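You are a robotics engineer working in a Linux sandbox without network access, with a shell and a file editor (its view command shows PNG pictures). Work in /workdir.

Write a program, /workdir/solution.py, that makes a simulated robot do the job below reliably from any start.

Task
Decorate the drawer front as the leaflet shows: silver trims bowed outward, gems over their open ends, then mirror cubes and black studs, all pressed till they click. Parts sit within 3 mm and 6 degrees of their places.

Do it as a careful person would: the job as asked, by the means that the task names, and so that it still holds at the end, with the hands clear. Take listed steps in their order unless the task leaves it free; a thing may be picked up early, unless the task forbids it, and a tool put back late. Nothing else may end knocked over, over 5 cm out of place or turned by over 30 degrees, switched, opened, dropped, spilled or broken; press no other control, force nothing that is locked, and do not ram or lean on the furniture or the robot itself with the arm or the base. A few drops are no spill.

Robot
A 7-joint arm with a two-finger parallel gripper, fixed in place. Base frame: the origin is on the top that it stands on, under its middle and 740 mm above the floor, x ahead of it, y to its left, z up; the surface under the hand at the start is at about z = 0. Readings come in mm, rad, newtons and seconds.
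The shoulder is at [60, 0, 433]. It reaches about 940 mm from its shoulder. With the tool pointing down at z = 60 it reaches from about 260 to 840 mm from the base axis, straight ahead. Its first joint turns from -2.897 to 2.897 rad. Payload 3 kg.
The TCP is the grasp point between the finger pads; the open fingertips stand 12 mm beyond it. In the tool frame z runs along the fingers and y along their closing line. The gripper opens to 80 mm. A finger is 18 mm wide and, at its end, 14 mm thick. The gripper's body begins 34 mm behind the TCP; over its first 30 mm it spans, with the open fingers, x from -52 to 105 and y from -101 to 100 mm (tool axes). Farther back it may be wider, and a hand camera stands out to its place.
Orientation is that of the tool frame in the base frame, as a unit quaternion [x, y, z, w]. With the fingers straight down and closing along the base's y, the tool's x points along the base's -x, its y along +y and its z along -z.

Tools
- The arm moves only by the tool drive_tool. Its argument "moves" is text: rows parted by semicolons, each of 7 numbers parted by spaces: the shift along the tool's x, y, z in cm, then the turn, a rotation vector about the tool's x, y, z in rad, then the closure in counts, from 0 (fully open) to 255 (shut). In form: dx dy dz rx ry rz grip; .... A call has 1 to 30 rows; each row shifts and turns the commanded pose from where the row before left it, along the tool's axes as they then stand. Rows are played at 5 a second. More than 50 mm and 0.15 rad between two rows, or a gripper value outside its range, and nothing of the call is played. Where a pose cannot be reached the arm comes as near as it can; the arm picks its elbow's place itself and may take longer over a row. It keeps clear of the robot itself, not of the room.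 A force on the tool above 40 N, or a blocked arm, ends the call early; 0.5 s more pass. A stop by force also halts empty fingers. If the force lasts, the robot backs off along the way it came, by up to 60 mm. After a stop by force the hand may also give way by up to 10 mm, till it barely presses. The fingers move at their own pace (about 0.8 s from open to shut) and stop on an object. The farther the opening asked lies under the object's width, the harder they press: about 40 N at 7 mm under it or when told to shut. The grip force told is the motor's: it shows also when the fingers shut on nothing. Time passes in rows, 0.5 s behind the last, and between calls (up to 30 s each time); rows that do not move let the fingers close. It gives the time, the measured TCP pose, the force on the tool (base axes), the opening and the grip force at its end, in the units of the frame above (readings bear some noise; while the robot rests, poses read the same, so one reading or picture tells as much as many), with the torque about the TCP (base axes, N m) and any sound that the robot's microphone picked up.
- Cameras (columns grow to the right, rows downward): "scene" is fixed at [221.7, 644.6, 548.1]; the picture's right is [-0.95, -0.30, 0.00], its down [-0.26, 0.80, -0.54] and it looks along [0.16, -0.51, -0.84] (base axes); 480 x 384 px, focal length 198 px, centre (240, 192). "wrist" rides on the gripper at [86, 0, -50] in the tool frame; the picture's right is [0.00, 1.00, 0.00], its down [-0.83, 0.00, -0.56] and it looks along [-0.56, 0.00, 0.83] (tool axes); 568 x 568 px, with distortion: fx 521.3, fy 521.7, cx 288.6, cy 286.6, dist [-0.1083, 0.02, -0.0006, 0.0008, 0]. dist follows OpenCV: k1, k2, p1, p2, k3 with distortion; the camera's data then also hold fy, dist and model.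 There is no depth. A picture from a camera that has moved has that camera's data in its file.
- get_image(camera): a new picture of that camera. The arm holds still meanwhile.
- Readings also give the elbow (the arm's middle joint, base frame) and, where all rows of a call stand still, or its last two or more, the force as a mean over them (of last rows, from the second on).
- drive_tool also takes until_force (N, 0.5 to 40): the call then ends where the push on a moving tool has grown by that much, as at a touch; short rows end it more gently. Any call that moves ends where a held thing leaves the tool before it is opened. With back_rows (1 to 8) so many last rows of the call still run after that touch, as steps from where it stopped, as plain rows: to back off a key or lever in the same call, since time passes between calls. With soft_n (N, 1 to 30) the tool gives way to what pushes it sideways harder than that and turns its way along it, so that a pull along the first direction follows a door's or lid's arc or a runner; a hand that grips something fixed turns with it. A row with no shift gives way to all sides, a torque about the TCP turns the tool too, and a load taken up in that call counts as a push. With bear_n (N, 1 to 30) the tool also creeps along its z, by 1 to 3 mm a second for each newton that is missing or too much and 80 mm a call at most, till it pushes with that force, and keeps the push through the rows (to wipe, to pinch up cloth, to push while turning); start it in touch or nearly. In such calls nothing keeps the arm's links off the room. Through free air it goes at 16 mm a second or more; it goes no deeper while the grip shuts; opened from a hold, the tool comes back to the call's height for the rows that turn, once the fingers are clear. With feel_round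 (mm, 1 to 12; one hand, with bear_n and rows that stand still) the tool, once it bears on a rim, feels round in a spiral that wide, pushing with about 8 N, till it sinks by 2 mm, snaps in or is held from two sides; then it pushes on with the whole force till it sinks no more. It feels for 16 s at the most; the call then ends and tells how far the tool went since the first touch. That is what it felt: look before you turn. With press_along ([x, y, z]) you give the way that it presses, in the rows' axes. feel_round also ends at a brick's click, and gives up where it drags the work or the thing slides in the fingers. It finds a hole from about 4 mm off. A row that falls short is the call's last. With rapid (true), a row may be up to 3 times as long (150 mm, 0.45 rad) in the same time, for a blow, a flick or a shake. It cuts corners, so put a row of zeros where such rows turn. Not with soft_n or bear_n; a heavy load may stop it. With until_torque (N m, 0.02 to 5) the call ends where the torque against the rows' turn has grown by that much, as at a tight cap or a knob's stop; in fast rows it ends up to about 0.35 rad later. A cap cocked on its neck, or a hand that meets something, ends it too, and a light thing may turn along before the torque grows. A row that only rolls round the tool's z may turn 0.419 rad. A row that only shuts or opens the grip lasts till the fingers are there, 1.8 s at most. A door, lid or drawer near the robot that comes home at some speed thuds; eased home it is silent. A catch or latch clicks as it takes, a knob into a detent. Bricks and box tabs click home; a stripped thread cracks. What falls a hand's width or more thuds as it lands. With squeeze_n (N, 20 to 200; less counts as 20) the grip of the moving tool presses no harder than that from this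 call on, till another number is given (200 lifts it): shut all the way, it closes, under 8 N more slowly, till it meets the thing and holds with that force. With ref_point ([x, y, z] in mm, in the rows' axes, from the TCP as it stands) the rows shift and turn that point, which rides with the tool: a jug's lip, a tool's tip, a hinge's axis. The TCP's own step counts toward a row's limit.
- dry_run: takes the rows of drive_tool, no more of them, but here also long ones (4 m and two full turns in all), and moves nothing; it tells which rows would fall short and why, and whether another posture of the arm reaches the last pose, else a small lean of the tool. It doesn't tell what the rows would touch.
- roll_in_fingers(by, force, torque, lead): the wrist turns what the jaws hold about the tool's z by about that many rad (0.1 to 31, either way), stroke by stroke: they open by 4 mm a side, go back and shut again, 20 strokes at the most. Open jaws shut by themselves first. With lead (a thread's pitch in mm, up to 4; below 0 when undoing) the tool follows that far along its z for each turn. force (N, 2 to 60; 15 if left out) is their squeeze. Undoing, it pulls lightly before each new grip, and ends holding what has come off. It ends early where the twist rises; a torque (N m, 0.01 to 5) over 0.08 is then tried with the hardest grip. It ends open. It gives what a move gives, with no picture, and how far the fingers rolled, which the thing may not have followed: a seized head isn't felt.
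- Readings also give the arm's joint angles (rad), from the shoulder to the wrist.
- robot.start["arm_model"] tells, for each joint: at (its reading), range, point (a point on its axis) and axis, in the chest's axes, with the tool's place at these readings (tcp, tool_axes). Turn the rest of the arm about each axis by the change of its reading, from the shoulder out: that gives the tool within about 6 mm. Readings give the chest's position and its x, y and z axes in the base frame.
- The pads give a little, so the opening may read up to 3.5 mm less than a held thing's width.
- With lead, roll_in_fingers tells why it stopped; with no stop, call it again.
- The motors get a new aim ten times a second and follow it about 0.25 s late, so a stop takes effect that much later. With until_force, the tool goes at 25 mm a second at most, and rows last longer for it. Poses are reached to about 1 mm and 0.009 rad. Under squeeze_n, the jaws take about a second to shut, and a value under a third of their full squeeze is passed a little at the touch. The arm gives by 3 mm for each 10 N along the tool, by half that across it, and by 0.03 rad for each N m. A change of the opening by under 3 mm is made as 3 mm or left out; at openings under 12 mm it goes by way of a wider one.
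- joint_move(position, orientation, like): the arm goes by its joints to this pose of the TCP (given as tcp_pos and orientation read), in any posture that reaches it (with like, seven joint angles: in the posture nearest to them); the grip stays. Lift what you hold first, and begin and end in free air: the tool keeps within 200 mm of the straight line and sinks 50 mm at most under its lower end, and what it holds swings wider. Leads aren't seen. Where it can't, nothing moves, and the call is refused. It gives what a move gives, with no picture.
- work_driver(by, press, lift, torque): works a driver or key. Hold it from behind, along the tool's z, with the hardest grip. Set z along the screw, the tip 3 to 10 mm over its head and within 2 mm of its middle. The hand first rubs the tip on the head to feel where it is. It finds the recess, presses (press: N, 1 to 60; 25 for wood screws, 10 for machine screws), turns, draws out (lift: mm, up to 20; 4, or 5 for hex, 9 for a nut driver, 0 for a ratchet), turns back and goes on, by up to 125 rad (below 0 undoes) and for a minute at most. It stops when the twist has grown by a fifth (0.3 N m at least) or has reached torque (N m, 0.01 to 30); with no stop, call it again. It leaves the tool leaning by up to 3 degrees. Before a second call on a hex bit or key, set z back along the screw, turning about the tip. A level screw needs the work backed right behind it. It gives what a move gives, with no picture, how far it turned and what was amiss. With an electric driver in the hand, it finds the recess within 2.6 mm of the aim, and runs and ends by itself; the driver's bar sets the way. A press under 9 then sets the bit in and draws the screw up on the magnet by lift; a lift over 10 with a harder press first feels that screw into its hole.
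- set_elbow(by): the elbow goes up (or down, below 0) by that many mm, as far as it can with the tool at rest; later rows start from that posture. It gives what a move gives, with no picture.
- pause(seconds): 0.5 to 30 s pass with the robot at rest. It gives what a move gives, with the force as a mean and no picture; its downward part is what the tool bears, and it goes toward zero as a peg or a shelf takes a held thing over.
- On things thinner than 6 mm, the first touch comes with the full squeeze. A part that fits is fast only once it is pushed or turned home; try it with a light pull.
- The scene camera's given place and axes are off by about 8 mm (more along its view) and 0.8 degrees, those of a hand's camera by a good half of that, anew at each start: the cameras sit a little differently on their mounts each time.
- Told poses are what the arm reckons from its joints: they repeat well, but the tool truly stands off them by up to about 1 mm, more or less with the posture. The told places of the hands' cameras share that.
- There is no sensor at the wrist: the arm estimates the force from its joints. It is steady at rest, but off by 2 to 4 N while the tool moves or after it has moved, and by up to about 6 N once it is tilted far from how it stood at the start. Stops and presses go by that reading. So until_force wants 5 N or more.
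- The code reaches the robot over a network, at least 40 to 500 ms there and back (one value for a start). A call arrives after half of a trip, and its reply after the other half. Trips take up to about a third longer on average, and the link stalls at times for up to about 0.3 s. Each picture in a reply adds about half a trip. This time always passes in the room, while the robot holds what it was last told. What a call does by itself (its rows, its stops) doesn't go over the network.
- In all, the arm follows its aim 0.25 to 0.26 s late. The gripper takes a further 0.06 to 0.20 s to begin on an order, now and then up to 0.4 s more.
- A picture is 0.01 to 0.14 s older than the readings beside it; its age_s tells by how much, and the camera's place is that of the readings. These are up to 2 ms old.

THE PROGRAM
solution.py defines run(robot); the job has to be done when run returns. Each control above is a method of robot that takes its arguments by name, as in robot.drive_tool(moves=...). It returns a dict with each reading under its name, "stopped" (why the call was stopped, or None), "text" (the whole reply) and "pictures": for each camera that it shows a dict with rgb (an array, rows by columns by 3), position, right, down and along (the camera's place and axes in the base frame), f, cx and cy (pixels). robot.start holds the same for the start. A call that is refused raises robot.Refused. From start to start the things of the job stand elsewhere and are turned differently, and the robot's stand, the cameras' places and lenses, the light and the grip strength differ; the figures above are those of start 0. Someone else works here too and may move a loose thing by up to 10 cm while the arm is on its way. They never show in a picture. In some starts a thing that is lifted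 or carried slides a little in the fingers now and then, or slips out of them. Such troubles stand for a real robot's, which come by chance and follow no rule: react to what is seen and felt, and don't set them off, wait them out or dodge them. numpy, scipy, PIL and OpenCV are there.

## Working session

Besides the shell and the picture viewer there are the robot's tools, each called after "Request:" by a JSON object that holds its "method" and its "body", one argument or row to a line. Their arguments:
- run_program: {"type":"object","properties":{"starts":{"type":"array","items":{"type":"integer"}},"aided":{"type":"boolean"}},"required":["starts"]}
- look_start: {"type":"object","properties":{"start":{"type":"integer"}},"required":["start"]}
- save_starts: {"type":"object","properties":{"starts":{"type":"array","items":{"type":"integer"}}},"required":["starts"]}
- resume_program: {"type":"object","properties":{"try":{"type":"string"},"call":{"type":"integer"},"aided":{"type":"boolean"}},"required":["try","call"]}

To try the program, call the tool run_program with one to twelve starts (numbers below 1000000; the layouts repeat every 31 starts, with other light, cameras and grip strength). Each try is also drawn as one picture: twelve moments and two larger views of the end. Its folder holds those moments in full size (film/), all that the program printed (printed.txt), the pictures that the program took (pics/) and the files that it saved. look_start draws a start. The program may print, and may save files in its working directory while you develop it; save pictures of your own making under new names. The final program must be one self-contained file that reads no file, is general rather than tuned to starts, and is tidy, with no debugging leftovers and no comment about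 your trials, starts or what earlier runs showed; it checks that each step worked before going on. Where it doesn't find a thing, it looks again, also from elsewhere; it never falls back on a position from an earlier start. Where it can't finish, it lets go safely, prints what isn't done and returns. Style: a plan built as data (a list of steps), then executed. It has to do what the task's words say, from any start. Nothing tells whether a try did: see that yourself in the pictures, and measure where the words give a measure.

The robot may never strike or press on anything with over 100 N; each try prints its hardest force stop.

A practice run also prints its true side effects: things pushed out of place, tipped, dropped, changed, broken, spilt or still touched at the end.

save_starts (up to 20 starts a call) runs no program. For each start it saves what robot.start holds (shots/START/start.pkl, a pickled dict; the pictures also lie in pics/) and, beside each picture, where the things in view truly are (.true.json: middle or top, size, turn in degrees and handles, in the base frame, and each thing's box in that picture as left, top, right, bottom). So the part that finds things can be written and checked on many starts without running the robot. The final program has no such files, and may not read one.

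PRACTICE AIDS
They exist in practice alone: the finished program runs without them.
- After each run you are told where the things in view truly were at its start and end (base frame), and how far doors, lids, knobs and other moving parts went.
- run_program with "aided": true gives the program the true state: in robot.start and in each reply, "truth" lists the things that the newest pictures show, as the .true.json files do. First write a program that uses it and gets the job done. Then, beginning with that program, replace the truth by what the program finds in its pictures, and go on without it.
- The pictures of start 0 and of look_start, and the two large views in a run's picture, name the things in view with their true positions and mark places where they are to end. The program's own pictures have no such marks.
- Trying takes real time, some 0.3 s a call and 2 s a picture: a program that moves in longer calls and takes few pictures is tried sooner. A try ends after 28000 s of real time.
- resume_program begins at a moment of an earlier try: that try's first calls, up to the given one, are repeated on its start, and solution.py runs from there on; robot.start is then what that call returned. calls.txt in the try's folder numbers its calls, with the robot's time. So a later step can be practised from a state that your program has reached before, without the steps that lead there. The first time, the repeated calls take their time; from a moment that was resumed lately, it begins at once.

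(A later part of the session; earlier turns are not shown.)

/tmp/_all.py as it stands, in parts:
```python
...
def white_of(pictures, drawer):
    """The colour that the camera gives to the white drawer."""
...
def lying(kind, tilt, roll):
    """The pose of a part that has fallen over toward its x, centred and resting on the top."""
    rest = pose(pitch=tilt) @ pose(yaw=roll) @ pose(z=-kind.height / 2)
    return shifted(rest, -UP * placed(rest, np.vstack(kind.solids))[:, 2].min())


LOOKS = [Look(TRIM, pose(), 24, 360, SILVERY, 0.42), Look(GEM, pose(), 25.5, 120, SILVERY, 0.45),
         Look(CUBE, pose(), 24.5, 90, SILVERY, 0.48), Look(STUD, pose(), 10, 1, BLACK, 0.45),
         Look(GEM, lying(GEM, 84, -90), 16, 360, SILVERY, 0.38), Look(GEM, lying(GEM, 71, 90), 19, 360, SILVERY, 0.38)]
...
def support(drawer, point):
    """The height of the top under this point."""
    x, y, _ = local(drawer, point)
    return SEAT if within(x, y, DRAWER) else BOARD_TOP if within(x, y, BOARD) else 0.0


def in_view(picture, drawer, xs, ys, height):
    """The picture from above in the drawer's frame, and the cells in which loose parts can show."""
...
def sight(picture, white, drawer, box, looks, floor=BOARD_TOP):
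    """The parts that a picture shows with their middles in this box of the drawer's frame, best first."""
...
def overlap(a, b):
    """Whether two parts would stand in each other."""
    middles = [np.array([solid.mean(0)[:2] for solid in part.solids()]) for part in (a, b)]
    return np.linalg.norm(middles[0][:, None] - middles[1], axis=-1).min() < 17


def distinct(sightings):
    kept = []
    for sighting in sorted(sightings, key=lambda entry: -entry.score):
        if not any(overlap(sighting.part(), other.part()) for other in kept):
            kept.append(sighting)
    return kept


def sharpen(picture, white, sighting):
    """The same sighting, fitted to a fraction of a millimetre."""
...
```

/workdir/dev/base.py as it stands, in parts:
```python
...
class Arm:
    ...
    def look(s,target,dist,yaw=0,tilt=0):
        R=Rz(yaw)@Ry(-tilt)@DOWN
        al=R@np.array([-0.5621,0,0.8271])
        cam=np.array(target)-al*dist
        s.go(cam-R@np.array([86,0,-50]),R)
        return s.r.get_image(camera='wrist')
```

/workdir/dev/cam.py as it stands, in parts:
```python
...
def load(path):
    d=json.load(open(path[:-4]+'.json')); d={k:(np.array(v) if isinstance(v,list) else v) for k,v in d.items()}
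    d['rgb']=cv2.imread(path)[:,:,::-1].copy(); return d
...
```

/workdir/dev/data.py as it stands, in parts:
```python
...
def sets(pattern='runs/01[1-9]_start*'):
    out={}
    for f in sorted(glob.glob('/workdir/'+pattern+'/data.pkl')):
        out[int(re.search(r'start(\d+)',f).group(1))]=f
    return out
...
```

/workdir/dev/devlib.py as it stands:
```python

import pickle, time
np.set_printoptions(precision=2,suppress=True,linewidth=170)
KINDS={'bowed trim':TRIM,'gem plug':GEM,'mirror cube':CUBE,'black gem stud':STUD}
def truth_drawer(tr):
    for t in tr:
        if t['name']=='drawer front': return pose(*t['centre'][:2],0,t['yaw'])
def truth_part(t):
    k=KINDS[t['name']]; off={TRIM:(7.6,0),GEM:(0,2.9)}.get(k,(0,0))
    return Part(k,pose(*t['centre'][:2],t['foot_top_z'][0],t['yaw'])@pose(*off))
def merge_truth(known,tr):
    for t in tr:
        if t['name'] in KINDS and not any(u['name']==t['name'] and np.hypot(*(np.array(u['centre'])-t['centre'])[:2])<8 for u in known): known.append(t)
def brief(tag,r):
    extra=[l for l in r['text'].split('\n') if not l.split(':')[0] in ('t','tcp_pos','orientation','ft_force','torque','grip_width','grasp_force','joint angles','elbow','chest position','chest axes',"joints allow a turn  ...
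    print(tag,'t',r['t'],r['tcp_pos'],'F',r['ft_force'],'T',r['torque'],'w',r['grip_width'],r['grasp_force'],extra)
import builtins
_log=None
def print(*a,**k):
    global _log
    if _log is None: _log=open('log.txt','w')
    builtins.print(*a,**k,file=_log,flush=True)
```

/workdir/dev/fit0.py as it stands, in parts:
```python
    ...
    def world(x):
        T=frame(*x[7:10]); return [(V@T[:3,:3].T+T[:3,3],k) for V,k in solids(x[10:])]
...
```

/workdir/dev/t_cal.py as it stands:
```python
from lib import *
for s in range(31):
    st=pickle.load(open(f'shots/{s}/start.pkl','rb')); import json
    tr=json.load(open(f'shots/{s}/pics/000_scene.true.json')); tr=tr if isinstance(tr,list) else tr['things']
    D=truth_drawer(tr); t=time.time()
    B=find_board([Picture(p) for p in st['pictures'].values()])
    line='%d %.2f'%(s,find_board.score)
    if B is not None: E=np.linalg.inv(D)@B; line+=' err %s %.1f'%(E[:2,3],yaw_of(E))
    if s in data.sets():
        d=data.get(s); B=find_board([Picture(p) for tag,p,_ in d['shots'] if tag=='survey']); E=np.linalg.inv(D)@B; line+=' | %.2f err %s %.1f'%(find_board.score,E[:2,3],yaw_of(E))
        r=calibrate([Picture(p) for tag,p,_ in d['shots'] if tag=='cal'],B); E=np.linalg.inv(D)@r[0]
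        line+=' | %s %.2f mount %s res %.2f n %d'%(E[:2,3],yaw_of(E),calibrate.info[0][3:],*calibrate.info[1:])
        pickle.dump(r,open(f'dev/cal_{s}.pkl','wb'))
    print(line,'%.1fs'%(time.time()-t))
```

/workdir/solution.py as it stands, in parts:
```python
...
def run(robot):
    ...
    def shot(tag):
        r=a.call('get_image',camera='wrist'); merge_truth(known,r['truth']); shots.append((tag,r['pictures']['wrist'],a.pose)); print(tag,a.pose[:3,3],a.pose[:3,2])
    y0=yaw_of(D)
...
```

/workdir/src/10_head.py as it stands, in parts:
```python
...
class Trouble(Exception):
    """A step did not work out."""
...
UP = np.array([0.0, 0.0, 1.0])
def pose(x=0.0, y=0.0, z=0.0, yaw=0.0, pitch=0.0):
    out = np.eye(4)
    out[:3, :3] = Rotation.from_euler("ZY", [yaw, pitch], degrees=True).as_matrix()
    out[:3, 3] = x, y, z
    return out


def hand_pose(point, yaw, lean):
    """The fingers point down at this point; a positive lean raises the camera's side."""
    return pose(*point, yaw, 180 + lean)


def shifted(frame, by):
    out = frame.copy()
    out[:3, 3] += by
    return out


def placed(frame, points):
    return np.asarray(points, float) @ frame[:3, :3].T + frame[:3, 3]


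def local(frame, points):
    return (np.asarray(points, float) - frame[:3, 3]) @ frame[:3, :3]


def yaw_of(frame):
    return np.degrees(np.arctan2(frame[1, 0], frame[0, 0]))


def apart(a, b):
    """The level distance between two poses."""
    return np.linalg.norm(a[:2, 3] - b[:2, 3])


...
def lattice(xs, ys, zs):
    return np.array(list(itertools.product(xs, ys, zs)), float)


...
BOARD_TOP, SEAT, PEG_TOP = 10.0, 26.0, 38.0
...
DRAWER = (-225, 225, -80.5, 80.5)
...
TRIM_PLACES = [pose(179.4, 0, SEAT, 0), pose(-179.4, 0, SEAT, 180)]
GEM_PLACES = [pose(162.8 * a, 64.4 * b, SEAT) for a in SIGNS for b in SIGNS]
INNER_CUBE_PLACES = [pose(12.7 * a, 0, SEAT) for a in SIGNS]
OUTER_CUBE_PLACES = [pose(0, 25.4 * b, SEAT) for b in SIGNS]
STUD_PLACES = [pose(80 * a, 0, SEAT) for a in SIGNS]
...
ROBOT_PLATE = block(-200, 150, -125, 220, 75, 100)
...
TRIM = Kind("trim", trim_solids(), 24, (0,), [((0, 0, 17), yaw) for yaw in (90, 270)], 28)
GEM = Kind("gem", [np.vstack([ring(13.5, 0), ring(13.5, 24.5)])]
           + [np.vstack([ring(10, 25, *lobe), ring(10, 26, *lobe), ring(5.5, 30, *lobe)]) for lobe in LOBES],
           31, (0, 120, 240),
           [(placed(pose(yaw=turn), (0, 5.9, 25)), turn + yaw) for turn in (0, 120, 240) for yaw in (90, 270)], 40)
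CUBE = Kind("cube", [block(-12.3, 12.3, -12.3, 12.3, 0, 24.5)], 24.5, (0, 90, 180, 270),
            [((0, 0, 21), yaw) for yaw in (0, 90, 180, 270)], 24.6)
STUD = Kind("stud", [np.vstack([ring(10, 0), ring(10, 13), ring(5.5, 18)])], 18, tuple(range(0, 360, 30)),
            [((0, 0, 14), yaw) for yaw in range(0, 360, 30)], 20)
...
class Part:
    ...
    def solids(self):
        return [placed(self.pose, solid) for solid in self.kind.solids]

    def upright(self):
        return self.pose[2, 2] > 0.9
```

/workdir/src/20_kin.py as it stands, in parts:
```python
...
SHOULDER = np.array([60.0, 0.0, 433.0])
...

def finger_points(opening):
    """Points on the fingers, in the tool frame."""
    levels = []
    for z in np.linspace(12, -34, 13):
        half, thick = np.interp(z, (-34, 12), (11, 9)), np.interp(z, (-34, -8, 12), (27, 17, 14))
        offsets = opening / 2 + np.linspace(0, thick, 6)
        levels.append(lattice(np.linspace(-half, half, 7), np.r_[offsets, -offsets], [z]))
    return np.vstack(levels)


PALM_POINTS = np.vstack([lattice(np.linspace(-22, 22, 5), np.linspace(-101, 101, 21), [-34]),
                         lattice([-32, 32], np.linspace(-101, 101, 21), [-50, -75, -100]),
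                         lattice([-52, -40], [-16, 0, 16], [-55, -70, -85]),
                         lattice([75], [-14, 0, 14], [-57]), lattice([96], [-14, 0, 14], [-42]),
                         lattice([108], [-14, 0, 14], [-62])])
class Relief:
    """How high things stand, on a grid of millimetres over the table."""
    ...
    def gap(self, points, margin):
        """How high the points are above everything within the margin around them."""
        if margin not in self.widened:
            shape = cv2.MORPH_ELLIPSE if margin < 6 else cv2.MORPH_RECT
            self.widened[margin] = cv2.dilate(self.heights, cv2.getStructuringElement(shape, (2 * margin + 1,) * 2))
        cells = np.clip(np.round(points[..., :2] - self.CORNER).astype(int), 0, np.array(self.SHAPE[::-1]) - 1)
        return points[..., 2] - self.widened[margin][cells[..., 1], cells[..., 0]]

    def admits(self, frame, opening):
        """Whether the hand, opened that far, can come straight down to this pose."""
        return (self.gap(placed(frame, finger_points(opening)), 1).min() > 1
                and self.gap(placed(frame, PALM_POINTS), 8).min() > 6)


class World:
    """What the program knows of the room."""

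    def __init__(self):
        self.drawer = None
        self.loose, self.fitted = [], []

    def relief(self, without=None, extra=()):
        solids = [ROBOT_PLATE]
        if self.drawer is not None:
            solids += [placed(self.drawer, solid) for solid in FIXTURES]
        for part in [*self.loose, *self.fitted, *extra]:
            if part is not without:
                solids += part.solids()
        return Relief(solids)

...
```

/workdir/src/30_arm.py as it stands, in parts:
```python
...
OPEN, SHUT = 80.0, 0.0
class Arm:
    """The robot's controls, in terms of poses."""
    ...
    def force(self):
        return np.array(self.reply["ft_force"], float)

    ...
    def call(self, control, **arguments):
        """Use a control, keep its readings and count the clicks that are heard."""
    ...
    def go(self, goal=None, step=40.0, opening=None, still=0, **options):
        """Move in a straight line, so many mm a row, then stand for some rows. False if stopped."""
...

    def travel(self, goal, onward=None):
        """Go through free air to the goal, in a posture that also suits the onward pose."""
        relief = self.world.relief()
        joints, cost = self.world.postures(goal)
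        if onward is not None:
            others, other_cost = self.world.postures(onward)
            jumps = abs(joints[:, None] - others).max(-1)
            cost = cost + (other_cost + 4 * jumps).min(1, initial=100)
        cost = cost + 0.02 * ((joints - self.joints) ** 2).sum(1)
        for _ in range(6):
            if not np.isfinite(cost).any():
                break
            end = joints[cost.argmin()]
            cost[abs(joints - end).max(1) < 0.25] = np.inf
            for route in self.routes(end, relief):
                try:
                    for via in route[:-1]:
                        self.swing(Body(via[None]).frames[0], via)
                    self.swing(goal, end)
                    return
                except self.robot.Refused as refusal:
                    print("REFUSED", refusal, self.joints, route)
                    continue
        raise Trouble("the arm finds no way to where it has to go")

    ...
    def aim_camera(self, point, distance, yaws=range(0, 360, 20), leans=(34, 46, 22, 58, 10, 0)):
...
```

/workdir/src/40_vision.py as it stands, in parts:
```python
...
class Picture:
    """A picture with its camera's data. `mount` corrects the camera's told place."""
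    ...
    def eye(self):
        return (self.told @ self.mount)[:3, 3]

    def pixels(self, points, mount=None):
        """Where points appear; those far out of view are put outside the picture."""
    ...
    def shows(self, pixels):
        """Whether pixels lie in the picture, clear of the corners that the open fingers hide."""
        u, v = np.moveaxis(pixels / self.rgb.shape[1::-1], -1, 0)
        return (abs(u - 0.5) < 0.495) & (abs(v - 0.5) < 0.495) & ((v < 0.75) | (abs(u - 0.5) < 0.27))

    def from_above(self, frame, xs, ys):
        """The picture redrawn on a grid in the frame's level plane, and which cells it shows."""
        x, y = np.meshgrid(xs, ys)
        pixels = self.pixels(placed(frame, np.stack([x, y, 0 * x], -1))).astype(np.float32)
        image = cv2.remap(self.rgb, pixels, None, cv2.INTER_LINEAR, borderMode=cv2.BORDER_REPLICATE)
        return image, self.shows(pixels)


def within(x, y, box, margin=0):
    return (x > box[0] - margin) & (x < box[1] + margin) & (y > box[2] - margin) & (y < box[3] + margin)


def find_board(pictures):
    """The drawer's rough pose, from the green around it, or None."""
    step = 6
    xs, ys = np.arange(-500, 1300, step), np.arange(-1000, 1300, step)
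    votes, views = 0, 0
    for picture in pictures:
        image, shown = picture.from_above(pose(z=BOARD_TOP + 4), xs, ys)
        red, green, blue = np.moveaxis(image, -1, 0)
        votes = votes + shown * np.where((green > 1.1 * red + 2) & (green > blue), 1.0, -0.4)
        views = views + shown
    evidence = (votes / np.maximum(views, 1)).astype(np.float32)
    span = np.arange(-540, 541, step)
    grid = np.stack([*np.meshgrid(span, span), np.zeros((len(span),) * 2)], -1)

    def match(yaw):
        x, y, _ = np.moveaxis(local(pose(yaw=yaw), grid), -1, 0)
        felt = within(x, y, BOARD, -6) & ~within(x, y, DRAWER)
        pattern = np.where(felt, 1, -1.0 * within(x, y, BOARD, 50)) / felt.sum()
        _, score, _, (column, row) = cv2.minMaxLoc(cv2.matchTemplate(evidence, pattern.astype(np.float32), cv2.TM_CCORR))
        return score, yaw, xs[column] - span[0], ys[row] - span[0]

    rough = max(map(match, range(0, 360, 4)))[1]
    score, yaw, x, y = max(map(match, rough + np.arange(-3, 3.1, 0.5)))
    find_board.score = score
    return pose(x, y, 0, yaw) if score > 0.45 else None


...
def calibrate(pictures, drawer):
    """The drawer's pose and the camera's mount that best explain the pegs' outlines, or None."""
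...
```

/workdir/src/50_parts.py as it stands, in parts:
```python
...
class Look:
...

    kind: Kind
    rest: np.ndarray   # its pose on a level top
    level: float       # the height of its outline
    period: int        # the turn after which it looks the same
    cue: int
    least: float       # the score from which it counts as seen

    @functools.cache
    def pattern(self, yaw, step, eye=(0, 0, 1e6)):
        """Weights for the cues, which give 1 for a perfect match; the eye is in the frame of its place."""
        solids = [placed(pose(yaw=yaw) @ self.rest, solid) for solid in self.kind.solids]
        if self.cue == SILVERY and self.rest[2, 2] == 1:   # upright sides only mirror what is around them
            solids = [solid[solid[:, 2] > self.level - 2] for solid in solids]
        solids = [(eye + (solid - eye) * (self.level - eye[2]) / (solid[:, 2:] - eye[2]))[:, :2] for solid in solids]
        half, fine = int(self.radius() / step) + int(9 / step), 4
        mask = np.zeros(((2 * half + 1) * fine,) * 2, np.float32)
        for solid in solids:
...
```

View /workdir/dev/a.png

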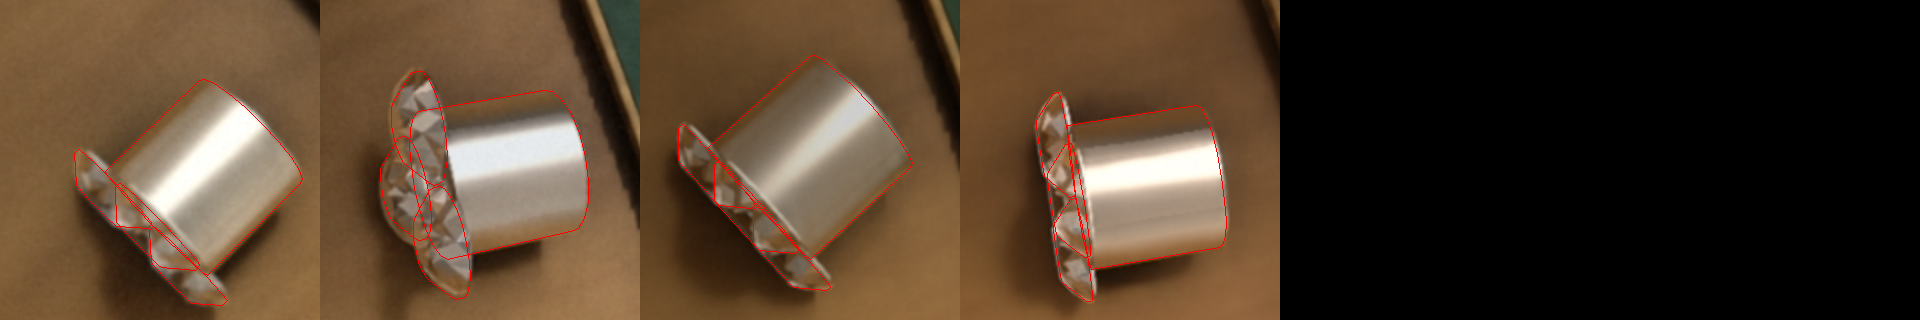

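```bash
cd /workdir; python - <<'EOF'
s=open('src/20_kin.py').read()
a=s.index("    def admits"); b=s.index("class World")
s=s[:a]+'''    def shortfall(self, frame, opening):
        """How much higher the hand, opened that far, would have to be to stay clear at this pose."""
        return max(0, 1.5 - self.gap(placed(frame, finger_points(opening)), 1).min(),
                   6 - self.gap(placed(frame, PALM_POINTS), 8).min())


'''+s[b:]
s=s.replace("def finger_points","@functools.cache\ndef finger_points")
s=s.replace("without=None, extra=()","without=None").replace("[*self.loose, *self.fitted, *extra]","self.loose + self.fitted")
open('src/20_kin.py','w').write(s)
s=open('src/10_head.py').read()
s=s.replace("[((0, 0, 21), yaw)","[((0, 0, 22), yaw)").replace("(0, 5.9, 25)","(0, 5.9, 25.5)")
open('src/10_head.py','w').write(s)
EOF
cat > src/60_plan.py <<'EOF'

# ---------------------------------------------------------------- choosing grasps

LEANS = (0, 10, -10, 20, -20, 30, -26, 40, 50, 60)
HOVER = 62.0


@dataclass(eq=False)
class Transfer:
    part: Part
    grasp: np.ndarray    # the hand's pose when it takes the part
    opening: float       # of the fingers as they come down
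    target: np.ndarray   # the part's pose at the end
    cost: float


def tilt_of(frame):
    return np.degrees(np.arccos(np.clip(abs(frame[2, 2]), 0, 1)))


def grasp_poses(part, relief):
    """Ways to take a part with the fingers closing level: (cost, hand pose, opening, rise still allowed)."""
    for point, yaw in part.kind.grasps:
        turned = part.pose @ pose(yaw=yaw + 90)
        if abs(turned[2, 0]) > 0.2:
            continue
        yaw = yaw_of(turned) - 90
        for lean, slide in itertools.product(LEANS, (0, 2.5, -2.5) if part.kind is not TRIM else (0,)):
            frame = hand_pose(placed(part.pose, point) + placed(pose(yaw=yaw), (slide, 0, 0)), yaw, lean)
            for spare in (16, 8):
                rise, most = relief.shortfall(frame, part.kind.width + spare), 4 if part.upright() else 8
                if rise <= most:
                    cost = 0.15 * abs(slide) + 0.03 * (16 - spare) + 0.05 * rise
                    yield cost, shifted(frame, rise * UP), part.kind.width + spare, most - rise
                    break


def plan_transfer(world, part, targets, steepest):
    """The easiest way to carry a part to one of the targets, (cost, pose), or None."""
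    after, options, strains = world.relief(without=part), [], {}
    for cost, grasp, opening, most in grasp_poses(part, world.relief()):
        grip = np.linalg.inv(part.pose) @ grasp
        for extra, target in targets:
            end = target @ grip
            if tilt_of(end) <= steepest and end[2, 2] < 0:
                options.append((cost + extra + (tilt_of(end) / 22) ** 2, grasp, end, opening, most, target))

    def strain(frame):
        key = (*np.round(frame[:3, 3] / 8), *np.round(frame[:3, :3], 2).flat)
        if key not in strains:
            strains[key] = world.strain(frame, shifted(frame, HOVER * UP))
        return strains[key]

    best = None
    for cost, grasp, end, opening, most, target in sorted(options, key=lambda option: option[0]):
        if best and cost >= best.cost:
            break
        rise = after.shortfall(end, part.kind.width + 7)
        if rise > (most if part.upright() else 0) or not np.isfinite(strain(grasp)):
            continue
        cost += 0.05 * rise + strain(grasp) + strain(end) + 0.002 * abs((yaw_of(end) - yaw_of(grasp) + 180) % 360 - 180)
        if cost < (best.cost if best else np.inf):
            best = Transfer(part, shifted(grasp, rise * UP), opening, target, cost)
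    return best


def plan_fitting(world, part, place):
    if not part.upright():
        return None
    return plan_transfer(world, part, [(0, place @ pose(yaw=turn)) for turn in part.kind.turns], 42)


def free_spots(world, part, count=8):
    """Spots on the board with room for the part and the fingers, easy to reach and near it: (cost, point)."""
    spots = placed(world.drawer, lattice(np.arange(-390, 391, 15), np.arange(-75, 166, 15), [BOARD_TOP]))
    spots = spots[world.relief(without=part).gap(spots, 58 if part.kind is TRIM else 38) >= 0]
    reach = np.linalg.norm(spots[:, :2] - SHOULDER[:2], axis=1)
    costs = np.linalg.norm(spots - part.pose[:3, 3], axis=1) / 400 + np.maximum(0, abs(reach - 480) - 130) / 80
    chosen = []
    for index in np.argsort(costs):
        if all(np.linalg.norm(spots[index] - spot) > 55 for _, spot in chosen):
            chosen.append((costs[index], spots[index]))
    return chosen[:count]


def stood_up(part):
    """The part's pose on a level top: upright, or tipped a little to the side on which it lies now."""
    if part.upright():
        return pose()
    heading = np.degrees(np.arctan2(part.pose[1, 2], part.pose[0, 2]))
    roll = yaw_of(pose(pitch=-np.degrees(np.arccos(part.pose[2, 2]))) @ pose(yaw=-heading) @ part.pose)
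    return lying(part.kind, 8, roll)


def resting_places(world, part):
    rest = stood_up(part)
    return [(cost, pose(*spot, yaw) @ rest) for cost, spot in free_spots(world, part) for yaw in range(0, 360, 30)]

EOF
cat > src/70_job.py <<'EOF'

# ---------------------------------------------------------------- the job

@dataclass(frozen=True, eq=False)
class Step:
    name: str
    kind: Kind
    place: np.ndarray           # in the drawer's frame
    aside: tuple = (0, 0, 0)    # how far it keeps off its neighbours until it is just over its peg


def side_name(place):
    x, y = place[:2, 3]
    return " ".join(word for word, used in (("far", y > 0), ("near", y < 0), ("right", x > 0), ("left", x < 0)) if used)


PLAN = ([Step(f"the {side_name(place)} trim", TRIM, place) for place in TRIM_PLACES]
        + [Step(f"the {side_name(place)} gem", GEM, place, (0, 2.5 * np.sign(place[1, 3]), 0)) for place in GEM_PLACES]
        + [Step(f"the {side_name(place)} cube", CUBE, place, 2.5 * np.sign(place[:3, 3]) * (1, 1, 0))
           for place in INNER_CUBE_PLACES + OUTER_CUBE_PLACES]
        + [Step(f"the {side_name(place)} stud", STUD, place) for place in STUD_PLACES])
SEARCH_AREA = (-540, 540, -190, 195)
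ATTEMPTS = 7


class Job:
    def __init__(self, robot):
        self.world = World()
        self.arm = Arm(robot, self.world)
        self.mount, self.white = np.eye(4), np.ones(3, np.float32)
        self.held, self.grip = None, None

    # ---- looking

    def picture(self):
        return Picture(self.arm.call("get_image", camera="wrist")["pictures"]["wrist"], self.mount)

    def view(self, point, distance, **choices):
        """A picture of a point from that far, or None if the camera cannot get there."""
        self.arm.open(OPEN)
        return self.picture() if self.arm.aim_camera(point, distance, **choices) else None

    def find_drawer(self):
        """Find the drawer and correct the hand camera's place; gives the pictures taken from high up."""
        pictures = [Picture(data) for data in self.arm.reply["pictures"].values()]
        for bearing in (45, 0, 90, -45, 135, -90, None):
            self.world.drawer = find_board(pictures)
            if self.world.drawer is not None:
                overview = [self.view(placed(self.world.drawer, (x, 40, 10)), 390) for x in (-360, -120, 120, 360)]
                overview = [picture for picture in overview if picture]
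                pictures += overview
                self.world.drawer = find_board(overview or pictures)
                if self.world.drawer is not None and self.measure_drawer():
                    for picture in overview:
                        picture.mount = self.mount
                    return overview
                self.world.drawer = None
            if bearing is not None:
                picture = self.view(placed(pose(*SHOULDER[:2], 0, bearing), (400, 0, 0)), 520)
                pictures += [picture] if picture else []
        raise Trouble("the drawer front was not found")

    def measure_drawer(self):
        """Look at the pegs from several sides and fit the drawer and the camera to them."""
        pictures = []
        for x in (170, 0, -170):
            point = placed(self.world.drawer, (x, 0, 30))
            pictures.append(self.view(point, 210))
            turned = yaw_of(self.arm.pose) + 180 + np.arange(90, 271, 20)
            pictures.append(self.view(point, 210, yaws=turned, leans=(5, 15, 25, 50)))
        pictures = [picture for picture in pictures if picture]
        fit = calibrate(pictures, self.world.drawer) if len(pictures) >= 4 else None
        if fit:
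            self.world.drawer, self.mount = fit
            self.white = white_of(pictures, self.world.drawer)
        note("calibrated", calibrate.info, self.world.drawer[:2, 3], yaw_of(self.world.drawer), self.white)
        return fit is not None

    def shows_whole(self, picture, part):
        points = np.vstack(part.solids())
        steep = picture.eye() - points.mean(0)
        return picture.shows(picture.pixels(points)).all() and steep[2] > 0.8 * np.linalg.norm(steep)

    def study(self, picture, box=SEARCH_AREA, floor=BOARD_TOP):
        """Bring the list of loose parts up to date with a picture; gives its sightings in the box."""
        drawer = self.world.drawer
        xs, ys = np.arange(box[0], box[1] + 1, 5), np.arange(box[2], box[3] + 1, 5)
        rows, columns = np.nonzero(in_view(picture, drawer, xs, ys, floor + 20)[1])
        if not len(rows):
            return []
        box = (xs[columns.min()], xs[columns.max()] + 1, ys[rows.min()], ys[rows.max()] + 1)
        sightings = sight(picture, self.white, drawer, box, LOOKS, floor)
        loose = [part for part in self.world.loose
                 if not (within(*local(drawer, part.middle())[:2], box, -6) and self.shows_whole(picture, part))]
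        for part in (sighting.part() for sighting in distinct(sightings)):
            others = [other for other in loose if not overlap(part, other)]
            if len(others) == len(loose) or self.shows_whole(picture, part):
                loose = others + [part]
        self.world.loose = loose
        return sightings

    def missing(self):
        """Whether fewer parts of some kind are known than the plan needs."""
        known = [part.kind for part in self.world.loose + self.world.fitted]
        return any(known.count(step.kind) < sum(other.kind is step.kind for other in PLAN) for step in PLAN)

    def search(self, around, pictures=(), distance=380):
        """Look over the table, outward from a point, until no part is missing."""
        xs, ys = np.arange(*SEARCH_AREA[:2], 5), np.arange(*SEARCH_AREA[2:], 5)
        x, y = np.meshgrid(xs, ys)
        cells = placed(self.world.drawer, np.stack([x, y, 0 * x + BOARD_TOP], -1))
        unseen = Relief([ROBOT_PLATE]).gap(cells, 25) > 0
        unseen &= ~within(x, y, DRAWER, 30)
        nearness = 1 / (1 + (np.linalg.norm(cells - around, axis=-1) / 250) ** 2)
        pictures = list(pictures)
        while pictures or (self.missing() and unseen.sum() > 20):
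            if pictures:
                picture = pictures.pop()
            else:
                spot = (ndimage.gaussian_filter(unseen * nearness, 14) * unseen).argmax()
                point = cells.reshape(-1, 3)[spot]
                unseen &= np.linalg.norm(cells - point, axis=-1) > 60
                picture = self.view(point, distance)
            if picture:
                self.study(picture)
                shown = picture.from_above(shifted(self.world.drawer, 30 * UP), xs, ys)[1]
                unseen &= ~ndimage.binary_erosion(shown, iterations=7, border_value=1)
        note("search", [(p.kind.name, local(self.world.drawer, p.pose[:3, 3]).round(), p.upright()) for p in self.world.loose])

    def inspect(self, part):
        """Look at a part from close above. Gives it with its exact pose, or None if it is not there."""
        drawer = self.world.drawer
        for _ in range(2):
            middle = part.middle()
            picture = self.view(middle, 190)
            self.world.loose = [other for other in self.world.loose if other is not part]
            if picture is None:
                return None
            x, y, _ = local(drawer, middle)
            sightings = self.study(picture, (x - 75, x + 75, y - 75, y + 75), support(drawer, middle))
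            near = sorted((entry for entry in sightings if np.linalg.norm((entry.part().middle() - middle)[:2]) < 45
                           and entry.look.kind is part.kind), key=lambda entry: -entry.score)
            near = [sharpen(picture, self.white, entry) for entry in near[:3] if entry.score > near[0].score - 0.1]
            if not near:
                return None
            best = max(near, key=lambda entry: entry.score)
            part = best.part()
            if any(overlap(part, other) and other.kind is not part.kind for other in self.world.loose):
                return None
            self.world.loose = [other for other in self.world.loose if not overlap(part, other)] + [part]
            note("inspect", part.kind.name, LOOKS.index(best.look), round(best.score, 2), part.pose[:3, 3], round(yaw_of(best.place), 1))
            if np.linalg.norm((part.middle() - middle)[:2]) < 20:
                break
        return part

    # ---- taking and setting down

    def pick(self, transfer):
        """Take a part and lift it."""
        arm, part, grasp = self.arm, transfer.part, transfer.grasp
        note("pick", part.kind.name, "grasp", grasp[:3, 3], "yaw %.0f" % (yaw_of(grasp) + 180), "z", grasp[:3, 2], "open", transfer.opening, "cost %.2f" % transfer.cost)
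        arm.open(transfer.opening)
        arm.travel(shifted(grasp, HOVER * UP), onward=grasp)
        if not (arm.go(shifted(grasp, 30 * UP), step=16) and arm.go(grasp, step=3, until_force=9)):
            arm.go(shifted(arm.pose, HOVER * UP), step=16)
            raise Trouble(f"the fingers touched something on the way down to the {part.kind.name}")
        arm.settle()
        arm.open(SHUT)
        brief("shut", arm.reply)
        if abs(arm.width - part.kind.width + 1) > 3.5:
            arm.open(transfer.opening)
            arm.go(shifted(grasp, HOVER * UP), step=16)
            raise Trouble(f"the fingers did not close on the {part.kind.name} as expected")
        self.held, self.grip = part, np.linalg.inv(arm.pose) @ part.pose
        self.grip[1, 3] = (np.linalg.inv(grasp) @ part.pose)[1, 3]   # the fingers have centred it
        self.world.loose.remove(part)
        arm.load = placed(self.grip, np.vstack(part.kind.solids))
        arm.go(shifted(grasp, HOVER * UP), step=16)
        self.check_hold()

    def check_hold(self):
        if abs(self.arm.width - self.held.kind.width + 1) > 4:
            raise Trouble(f"the {self.held.kind.name} slipped out of the fingers")

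    def hand_for(self, target):
        """The hand's pose that puts the held part at the target."""
        return target @ np.linalg.inv(self.grip)

    def let_go(self, rise=HOVER):
        """Open the fingers a little and lift them off; gives the part as it was left."""
        arm, part = self.arm, Part(self.held.kind, self.arm.pose @ self.grip)
        arm.go(arm.pose)
        arm.open(part.kind.width + 7)
        self.held, arm.load = None, arm.load[:0]
        arm.go(shifted(arm.aim, rise * UP), step=12)
        return part

    def set_down(self, target):
        """Stand the held part on the board."""
        arm, end = self.arm, self.hand_for(target)
        note("set down", target[:3, 3], end[:3, 3], end[:3, 2])
        arm.travel(shifted(end, HOVER * UP), onward=end)
        self.check_hold()
        if arm.go(shifted(end, 22 * UP), step=14) and arm.go(shifted(end, 6 * UP), step=2, until_force=6):
            arm.go(shifted(end, -8 * UP), step=1, until_force=6)
        brief("touch %.1f" % (arm.pose[2, 3] - end[2, 3]), arm.reply)
        part = self.let_go()
        part.pose = pose(*part.pose[:2, 3], BOARD_TOP, yaw_of(part.pose))
        self.world.loose.append(part)

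    # ---- fitting

    def press(self, most):
        """Push down, a little at a time, until a click is heard or the push reaches that force."""
        arm, clicks, start = self.arm, self.arm.clicks, self.arm.pose[2, 3]
        for _ in range(14):
            if arm.clicks > clicks or arm.force[2] > most - 3 or arm.pose[2, 3] < start - 16:
                break
            arm.go(shifted(arm.aim, -np.clip((most - arm.force[2]) / 4, 1, 2.5) * UP), step=1.25, still=2)
            brief("  press %.1f" % (arm.pose[2, 3] - self.ref), arm.reply)
        return arm.clicks > clicks

    def insert(self, step, target):
        """Lower the held part over its pegs and press it home. Whether it clicked."""
        arm, home, clicks = self.arm, self.hand_for(target), self.arm.clicks
        self.ref = home[2, 3]
        aside = self.world.drawer[:3, :3] @ step.aside
        arm.travel(shifted(home, 50 * UP + aside), onward=home)
        self.check_hold()
        self.picture()
        if arm.go(shifted(home, 32 * UP + aside), step=9) and arm.go(shifted(home, 16 * UP + aside), step=2, until_force=8):
            arm.go(shifted(home, 15 * UP), step=1)
            arm.settle()
            brief("over %s" % (arm.pose[:3, 3] - home[:3, 3]), arm.reply)
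            arm.go(shifted(home, -2 * UP), step=1, until_force=8)
        brief("down %s" % (arm.pose[:3, 3] - home[:3, 3]), arm.reply)
        self.press(32)
        part = self.let_go()
        self.picture()
        part.pose = target
        self.world.fitted.append(part)
        if arm.clicks == clicks:
            self.press_on_top(part)
        note("RESULT", step.name, "clicked" if arm.clicks > clicks else "NO CLICK")
        return arm.clicks > clicks

    def press_on_top(self, part):
        """Press a part that sits on its pegs with the shut fingertips."""
        arm = self.arm
        top = arm.aim.copy()
        top[:3, 3] = placed(part.pose, (0, 0, part.kind.height))
        top[2, 3] += top[2, 3] - placed(top, finger_points(SHUT))[:, 2].min()
        self.ref = top[2, 3]
        arm.open(SHUT)
        arm.go(shifted(top, 14 * UP), step=12)
        arm.go(shifted(top, -3 * UP), step=1, until_force=6)
        brief("top %.1f" % (arm.pose[2, 3] - self.ref), arm.reply)
        self.press(36)
        arm.go(shifted(top, 45 * UP), step=12)

    def choose(self, kind, place):
        """The loose part of this kind that is best taken for this place."""
        for distance in (380, 300):
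            if not any(part.kind is kind for part in self.world.loose):
                self.search(place[:3, 3], distance=distance)
        parts = sorted((part for part in self.world.loose if part.kind is kind), key=lambda part: apart(part.pose, place))
        if not parts:
            raise Trouble(f"no loose {kind.name} was found")
        return next((part for part in parts if plan_fitting(self.world, part, place)), parts[0])

    def attempt(self, step):
        """One go at a step: fit a part, or bring one to where it can be taken better. Whether it is done."""
        place = self.world.drawer @ step.place
        known = self.choose(step.kind, place)
        part = self.inspect(known)
        if part is None:
            self.search(known.middle())
            return False
        transfer = plan_fitting(self.world, part, place)
        if transfer:
            self.pick(transfer)
            self.insert(step, transfer.target)
            return True
        transfer = plan_transfer(self.world, part, resting_places(self.world, part), 66)
        if transfer is None:
            raise Trouble(f"the hand finds no way to take the {part.kind.name}")
        self.pick(transfer)
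        self.set_down(transfer.target)
        return False

    def carry_out(self, step):
        for _ in range(ATTEMPTS):
            try:
                if self.attempt(step):
                    return
            except Trouble as trouble:
                print(f"{step.name}: {trouble}")
                raise
        raise Trouble(f"{step.name} could not be fitted")


def run(robot):
    job, done = Job(robot), 0
    try:
        job.search(np.zeros(3), job.find_drawer())
        for step in PLAN:
            note("STEP", step.name, job.arm.reply["t"])
            job.carry_out(step)
            done += 1
    except Trouble as trouble:
        print(f"Stopped: {trouble}. Not done: {', '.join(step.name for step in PLAN[done:])}.")
EOF
python - <<'EOF'
s=open('/workdir/src/30_arm.py').read()
s=s.replace('''    def travel(self''','''    def open(self, opening):
        """Set the fingers' opening, with the arm at rest."""
        if opening != self.opening:
            self.go(opening=opening)

    def settle(self):
        """Make up for how far the arm stands off its aim."""
        aim = self.aim
        miss = aim[:3, 3] - self.pose[:3, 3]
        if 0.35 < np.linalg.norm(miss[:2]) < 3:
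            self.go(shifted(aim, miss * (1, 1, 0)))
            self.aim = aim

    def travel(self''')
s=s.replace('print("REFUSED"','note("REFUSED"')
open('/workdir/src/30_arm.py','w').write(s)
s=open('/workdir/src/10_head.py').read()
s=s.replace('''    def upright(self):''','''    def middle(self):
        return placed(self.pose, (0, 0, self.kind.height / 2))

    def upright(self):''')
open('/workdir/src/10_head.py','w').write(s)
s=open('/workdir/src/40_vision.py').read()
s=s.replace("np.where((green > 1.1 * red + 2) & (green > blue), 1.0, -0.4)","np.where((green > 1.02 * red + 1) & (green > 1.04 * blue + 1), 1.0, -0.4)")
open('/workdir/src/40_vision.py','w').write(s)
s=open('/workdir/dev/t_cal.py').read()
s=s.replace("D=truth_drawer(tr);","D=truth_drawer(tr); D=np.eye(4) if D is None else D;").replace("if s in data.sets():","if 0:")
open('/workdir/dev/t_cal2.py','w').write(s)
EOF
cat >> dev/devlib.py <<'EOF'
note=print
EOF
cat > build.sh <<'EOF'
#!/bin/bash
cd /workdir; cat src/*.py dev/devlib.py $1 > solution.py; python -c "import solution"
EOF
chmod +x build.sh; ./build.sh; python dev/t_cal2.py | awk '{printf "%s; ", $0}'
```

```text
0 0.87 err [9. 2.] 0.5 0.3s; 1 1.10 err [15.  2.] -0.0 0.4s; 2 1.10 err [ 1. -4.] -0.0 0.4s; 3 1.16 err [ -6.36 -12.02] 0.5 0.4s; 4 1.14 err [-9.  8.] 0.5 0.4s; 5 0.98 err [1. 8.] -0.0 0.4s; 6 0.99 err [-5. -4.] 0.5 0.3s; 7 1.09 err [-1.  8.] -0.0 0.4s; 8 1.10 err [-15.  -4.] -0.0 0.4s; 9 1.14 err [-5. -4.] -0.0 0.4s; 10 1.16 err [13.  8.] -0.0 0.4s; 11 0.71 err [  7. -16.] -0.0 0.4s; 12 1.14 err [-13.  -4.] 1.5 0.4s; 13 0.93 err [-11.  -4.] 0.5 0.3s; 14 1.11 err [-19.   2.] 1.0 0.4s; 15 0.93 err [  9. -10.] -0.0 0.4s; 16 1.07 err [-9. -4.] -0.0 0.4s; 17 0.84 err [-4.24 -8.49] -0.0 0.4s; 18 1.12 err [3. 2.] -0.0 0.4s; 19 1.03 err [7.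 8.] -0.0 0.4s; 20 1.06 err [ 1.41 -4.24] -0.0 0.4s; 21 1.05 err [1. 2.] -0.0 0.4s; 22 1.08 err [-5. -4.] -0.0 0.3s; 23 1.12 err [ 1. -4.] -0.0 0.4s; 24 0.50 err [ 11. -16.] 0.5 0.3s; 25 1.12 err [7. 2.] 0.5 0.3s; 26 1.04 err [-0.    4.24] 1.0 0.3s; 27 1.10 err [-13. -10.] 0.5 0.4s; 28 1.10 err [  7. -10.] 0.5 0.4s; 29 1.05 err [256. 326.] -90.0 0.4s; 30 1.10 err [-1. -4.] -0.0 0.4s; 
```

Request:
{"method": "run_program", "body": {
  "starts": [7],
  "aided": true
}}

```text
start 7: the program ran to its end; ended at 573 s after 320 calls; force stops 0; side effects: none; picture: runs/013_start7/film.png
truly, at the start (base frame, mm): bowed trim middle [234.0, 595.0, 22.0], turned -94.0 degrees; bowed trim middle [236.0, -5.0, 22.0], turned -86.0 degrees; gem plug middle [394.0, 296.0, 25.0], turned -140.0 degrees; gem plug middle [335.0, 715.0, 25.0], turned -2.0 degrees; gem plug middle [398.0, -9.0, 25.0], turned -146.0 degrees; gem plug middle [371.0, -112.0, 25.0], turned -111.0 degrees; mirror cube middle [416.0, 529.0, 22.0], turned 152.0 degrees; mirror cube middle [414.0, 357.0, 22.0], turned 43.0 degrees; mirror cube middle [429.0, 162.0, 22.0], turned 140.0 degrees; mirror cube middle [410.0, 105.0, 22.0], turned -83.0 degrees; black gem stud middle [251.0, 664.0, 19.0], turned 39.0 degrees; drawer front middle [260.0, 295.0, 24.0], turned -90.0 degrees; green project board middle [305.0, 295.0, 13.0], turned -90.0 degrees; leaflet middle [577.0, 295.0, 133.0], turned -90.0 degrees
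truly, at the end (base frame, mm): bowed trim middle [260.0, 467.0, 38.0], turned 89.0 degrees; bowed trim middle [259.0, 122.0, 38.0], turned -90.0 degrees; gem plug middle [325.0, 455.0, 41.0], turned 30.0 degrees; gem plug middle [321.0, 132.0, 41.0], turned -90.0 degrees; gem plug middle [192.0, 457.0, 41.0], turned -90.0 degrees; mirror cube middle [234.0, 294.0, 38.0], turned 180.0 degrees; mirror cube middle [260.0, 282.0, 38.0], turned 0.0 degrees; mirror cube middle [260.0, 307.0, 38.0], turned 90.0 degrees; mirror cube middle [285.0, 295.0, 38.0], turned -90.0 degrees; black gem stud middle [260.0, 375.0, 35.0], turned 38.0 degrees; black gem stud middle [260.0, 215.0, 35.0], turned -11.0 degrees; drawer front middle [260.0, 295.0, 24.0], turned -90.0 degrees; green project board middle [305.0, 295.0, 13.0], turned -90.0 degrees; leaflet middle [591.0, 285.0, 133.0], turned -88.0 degrees
```

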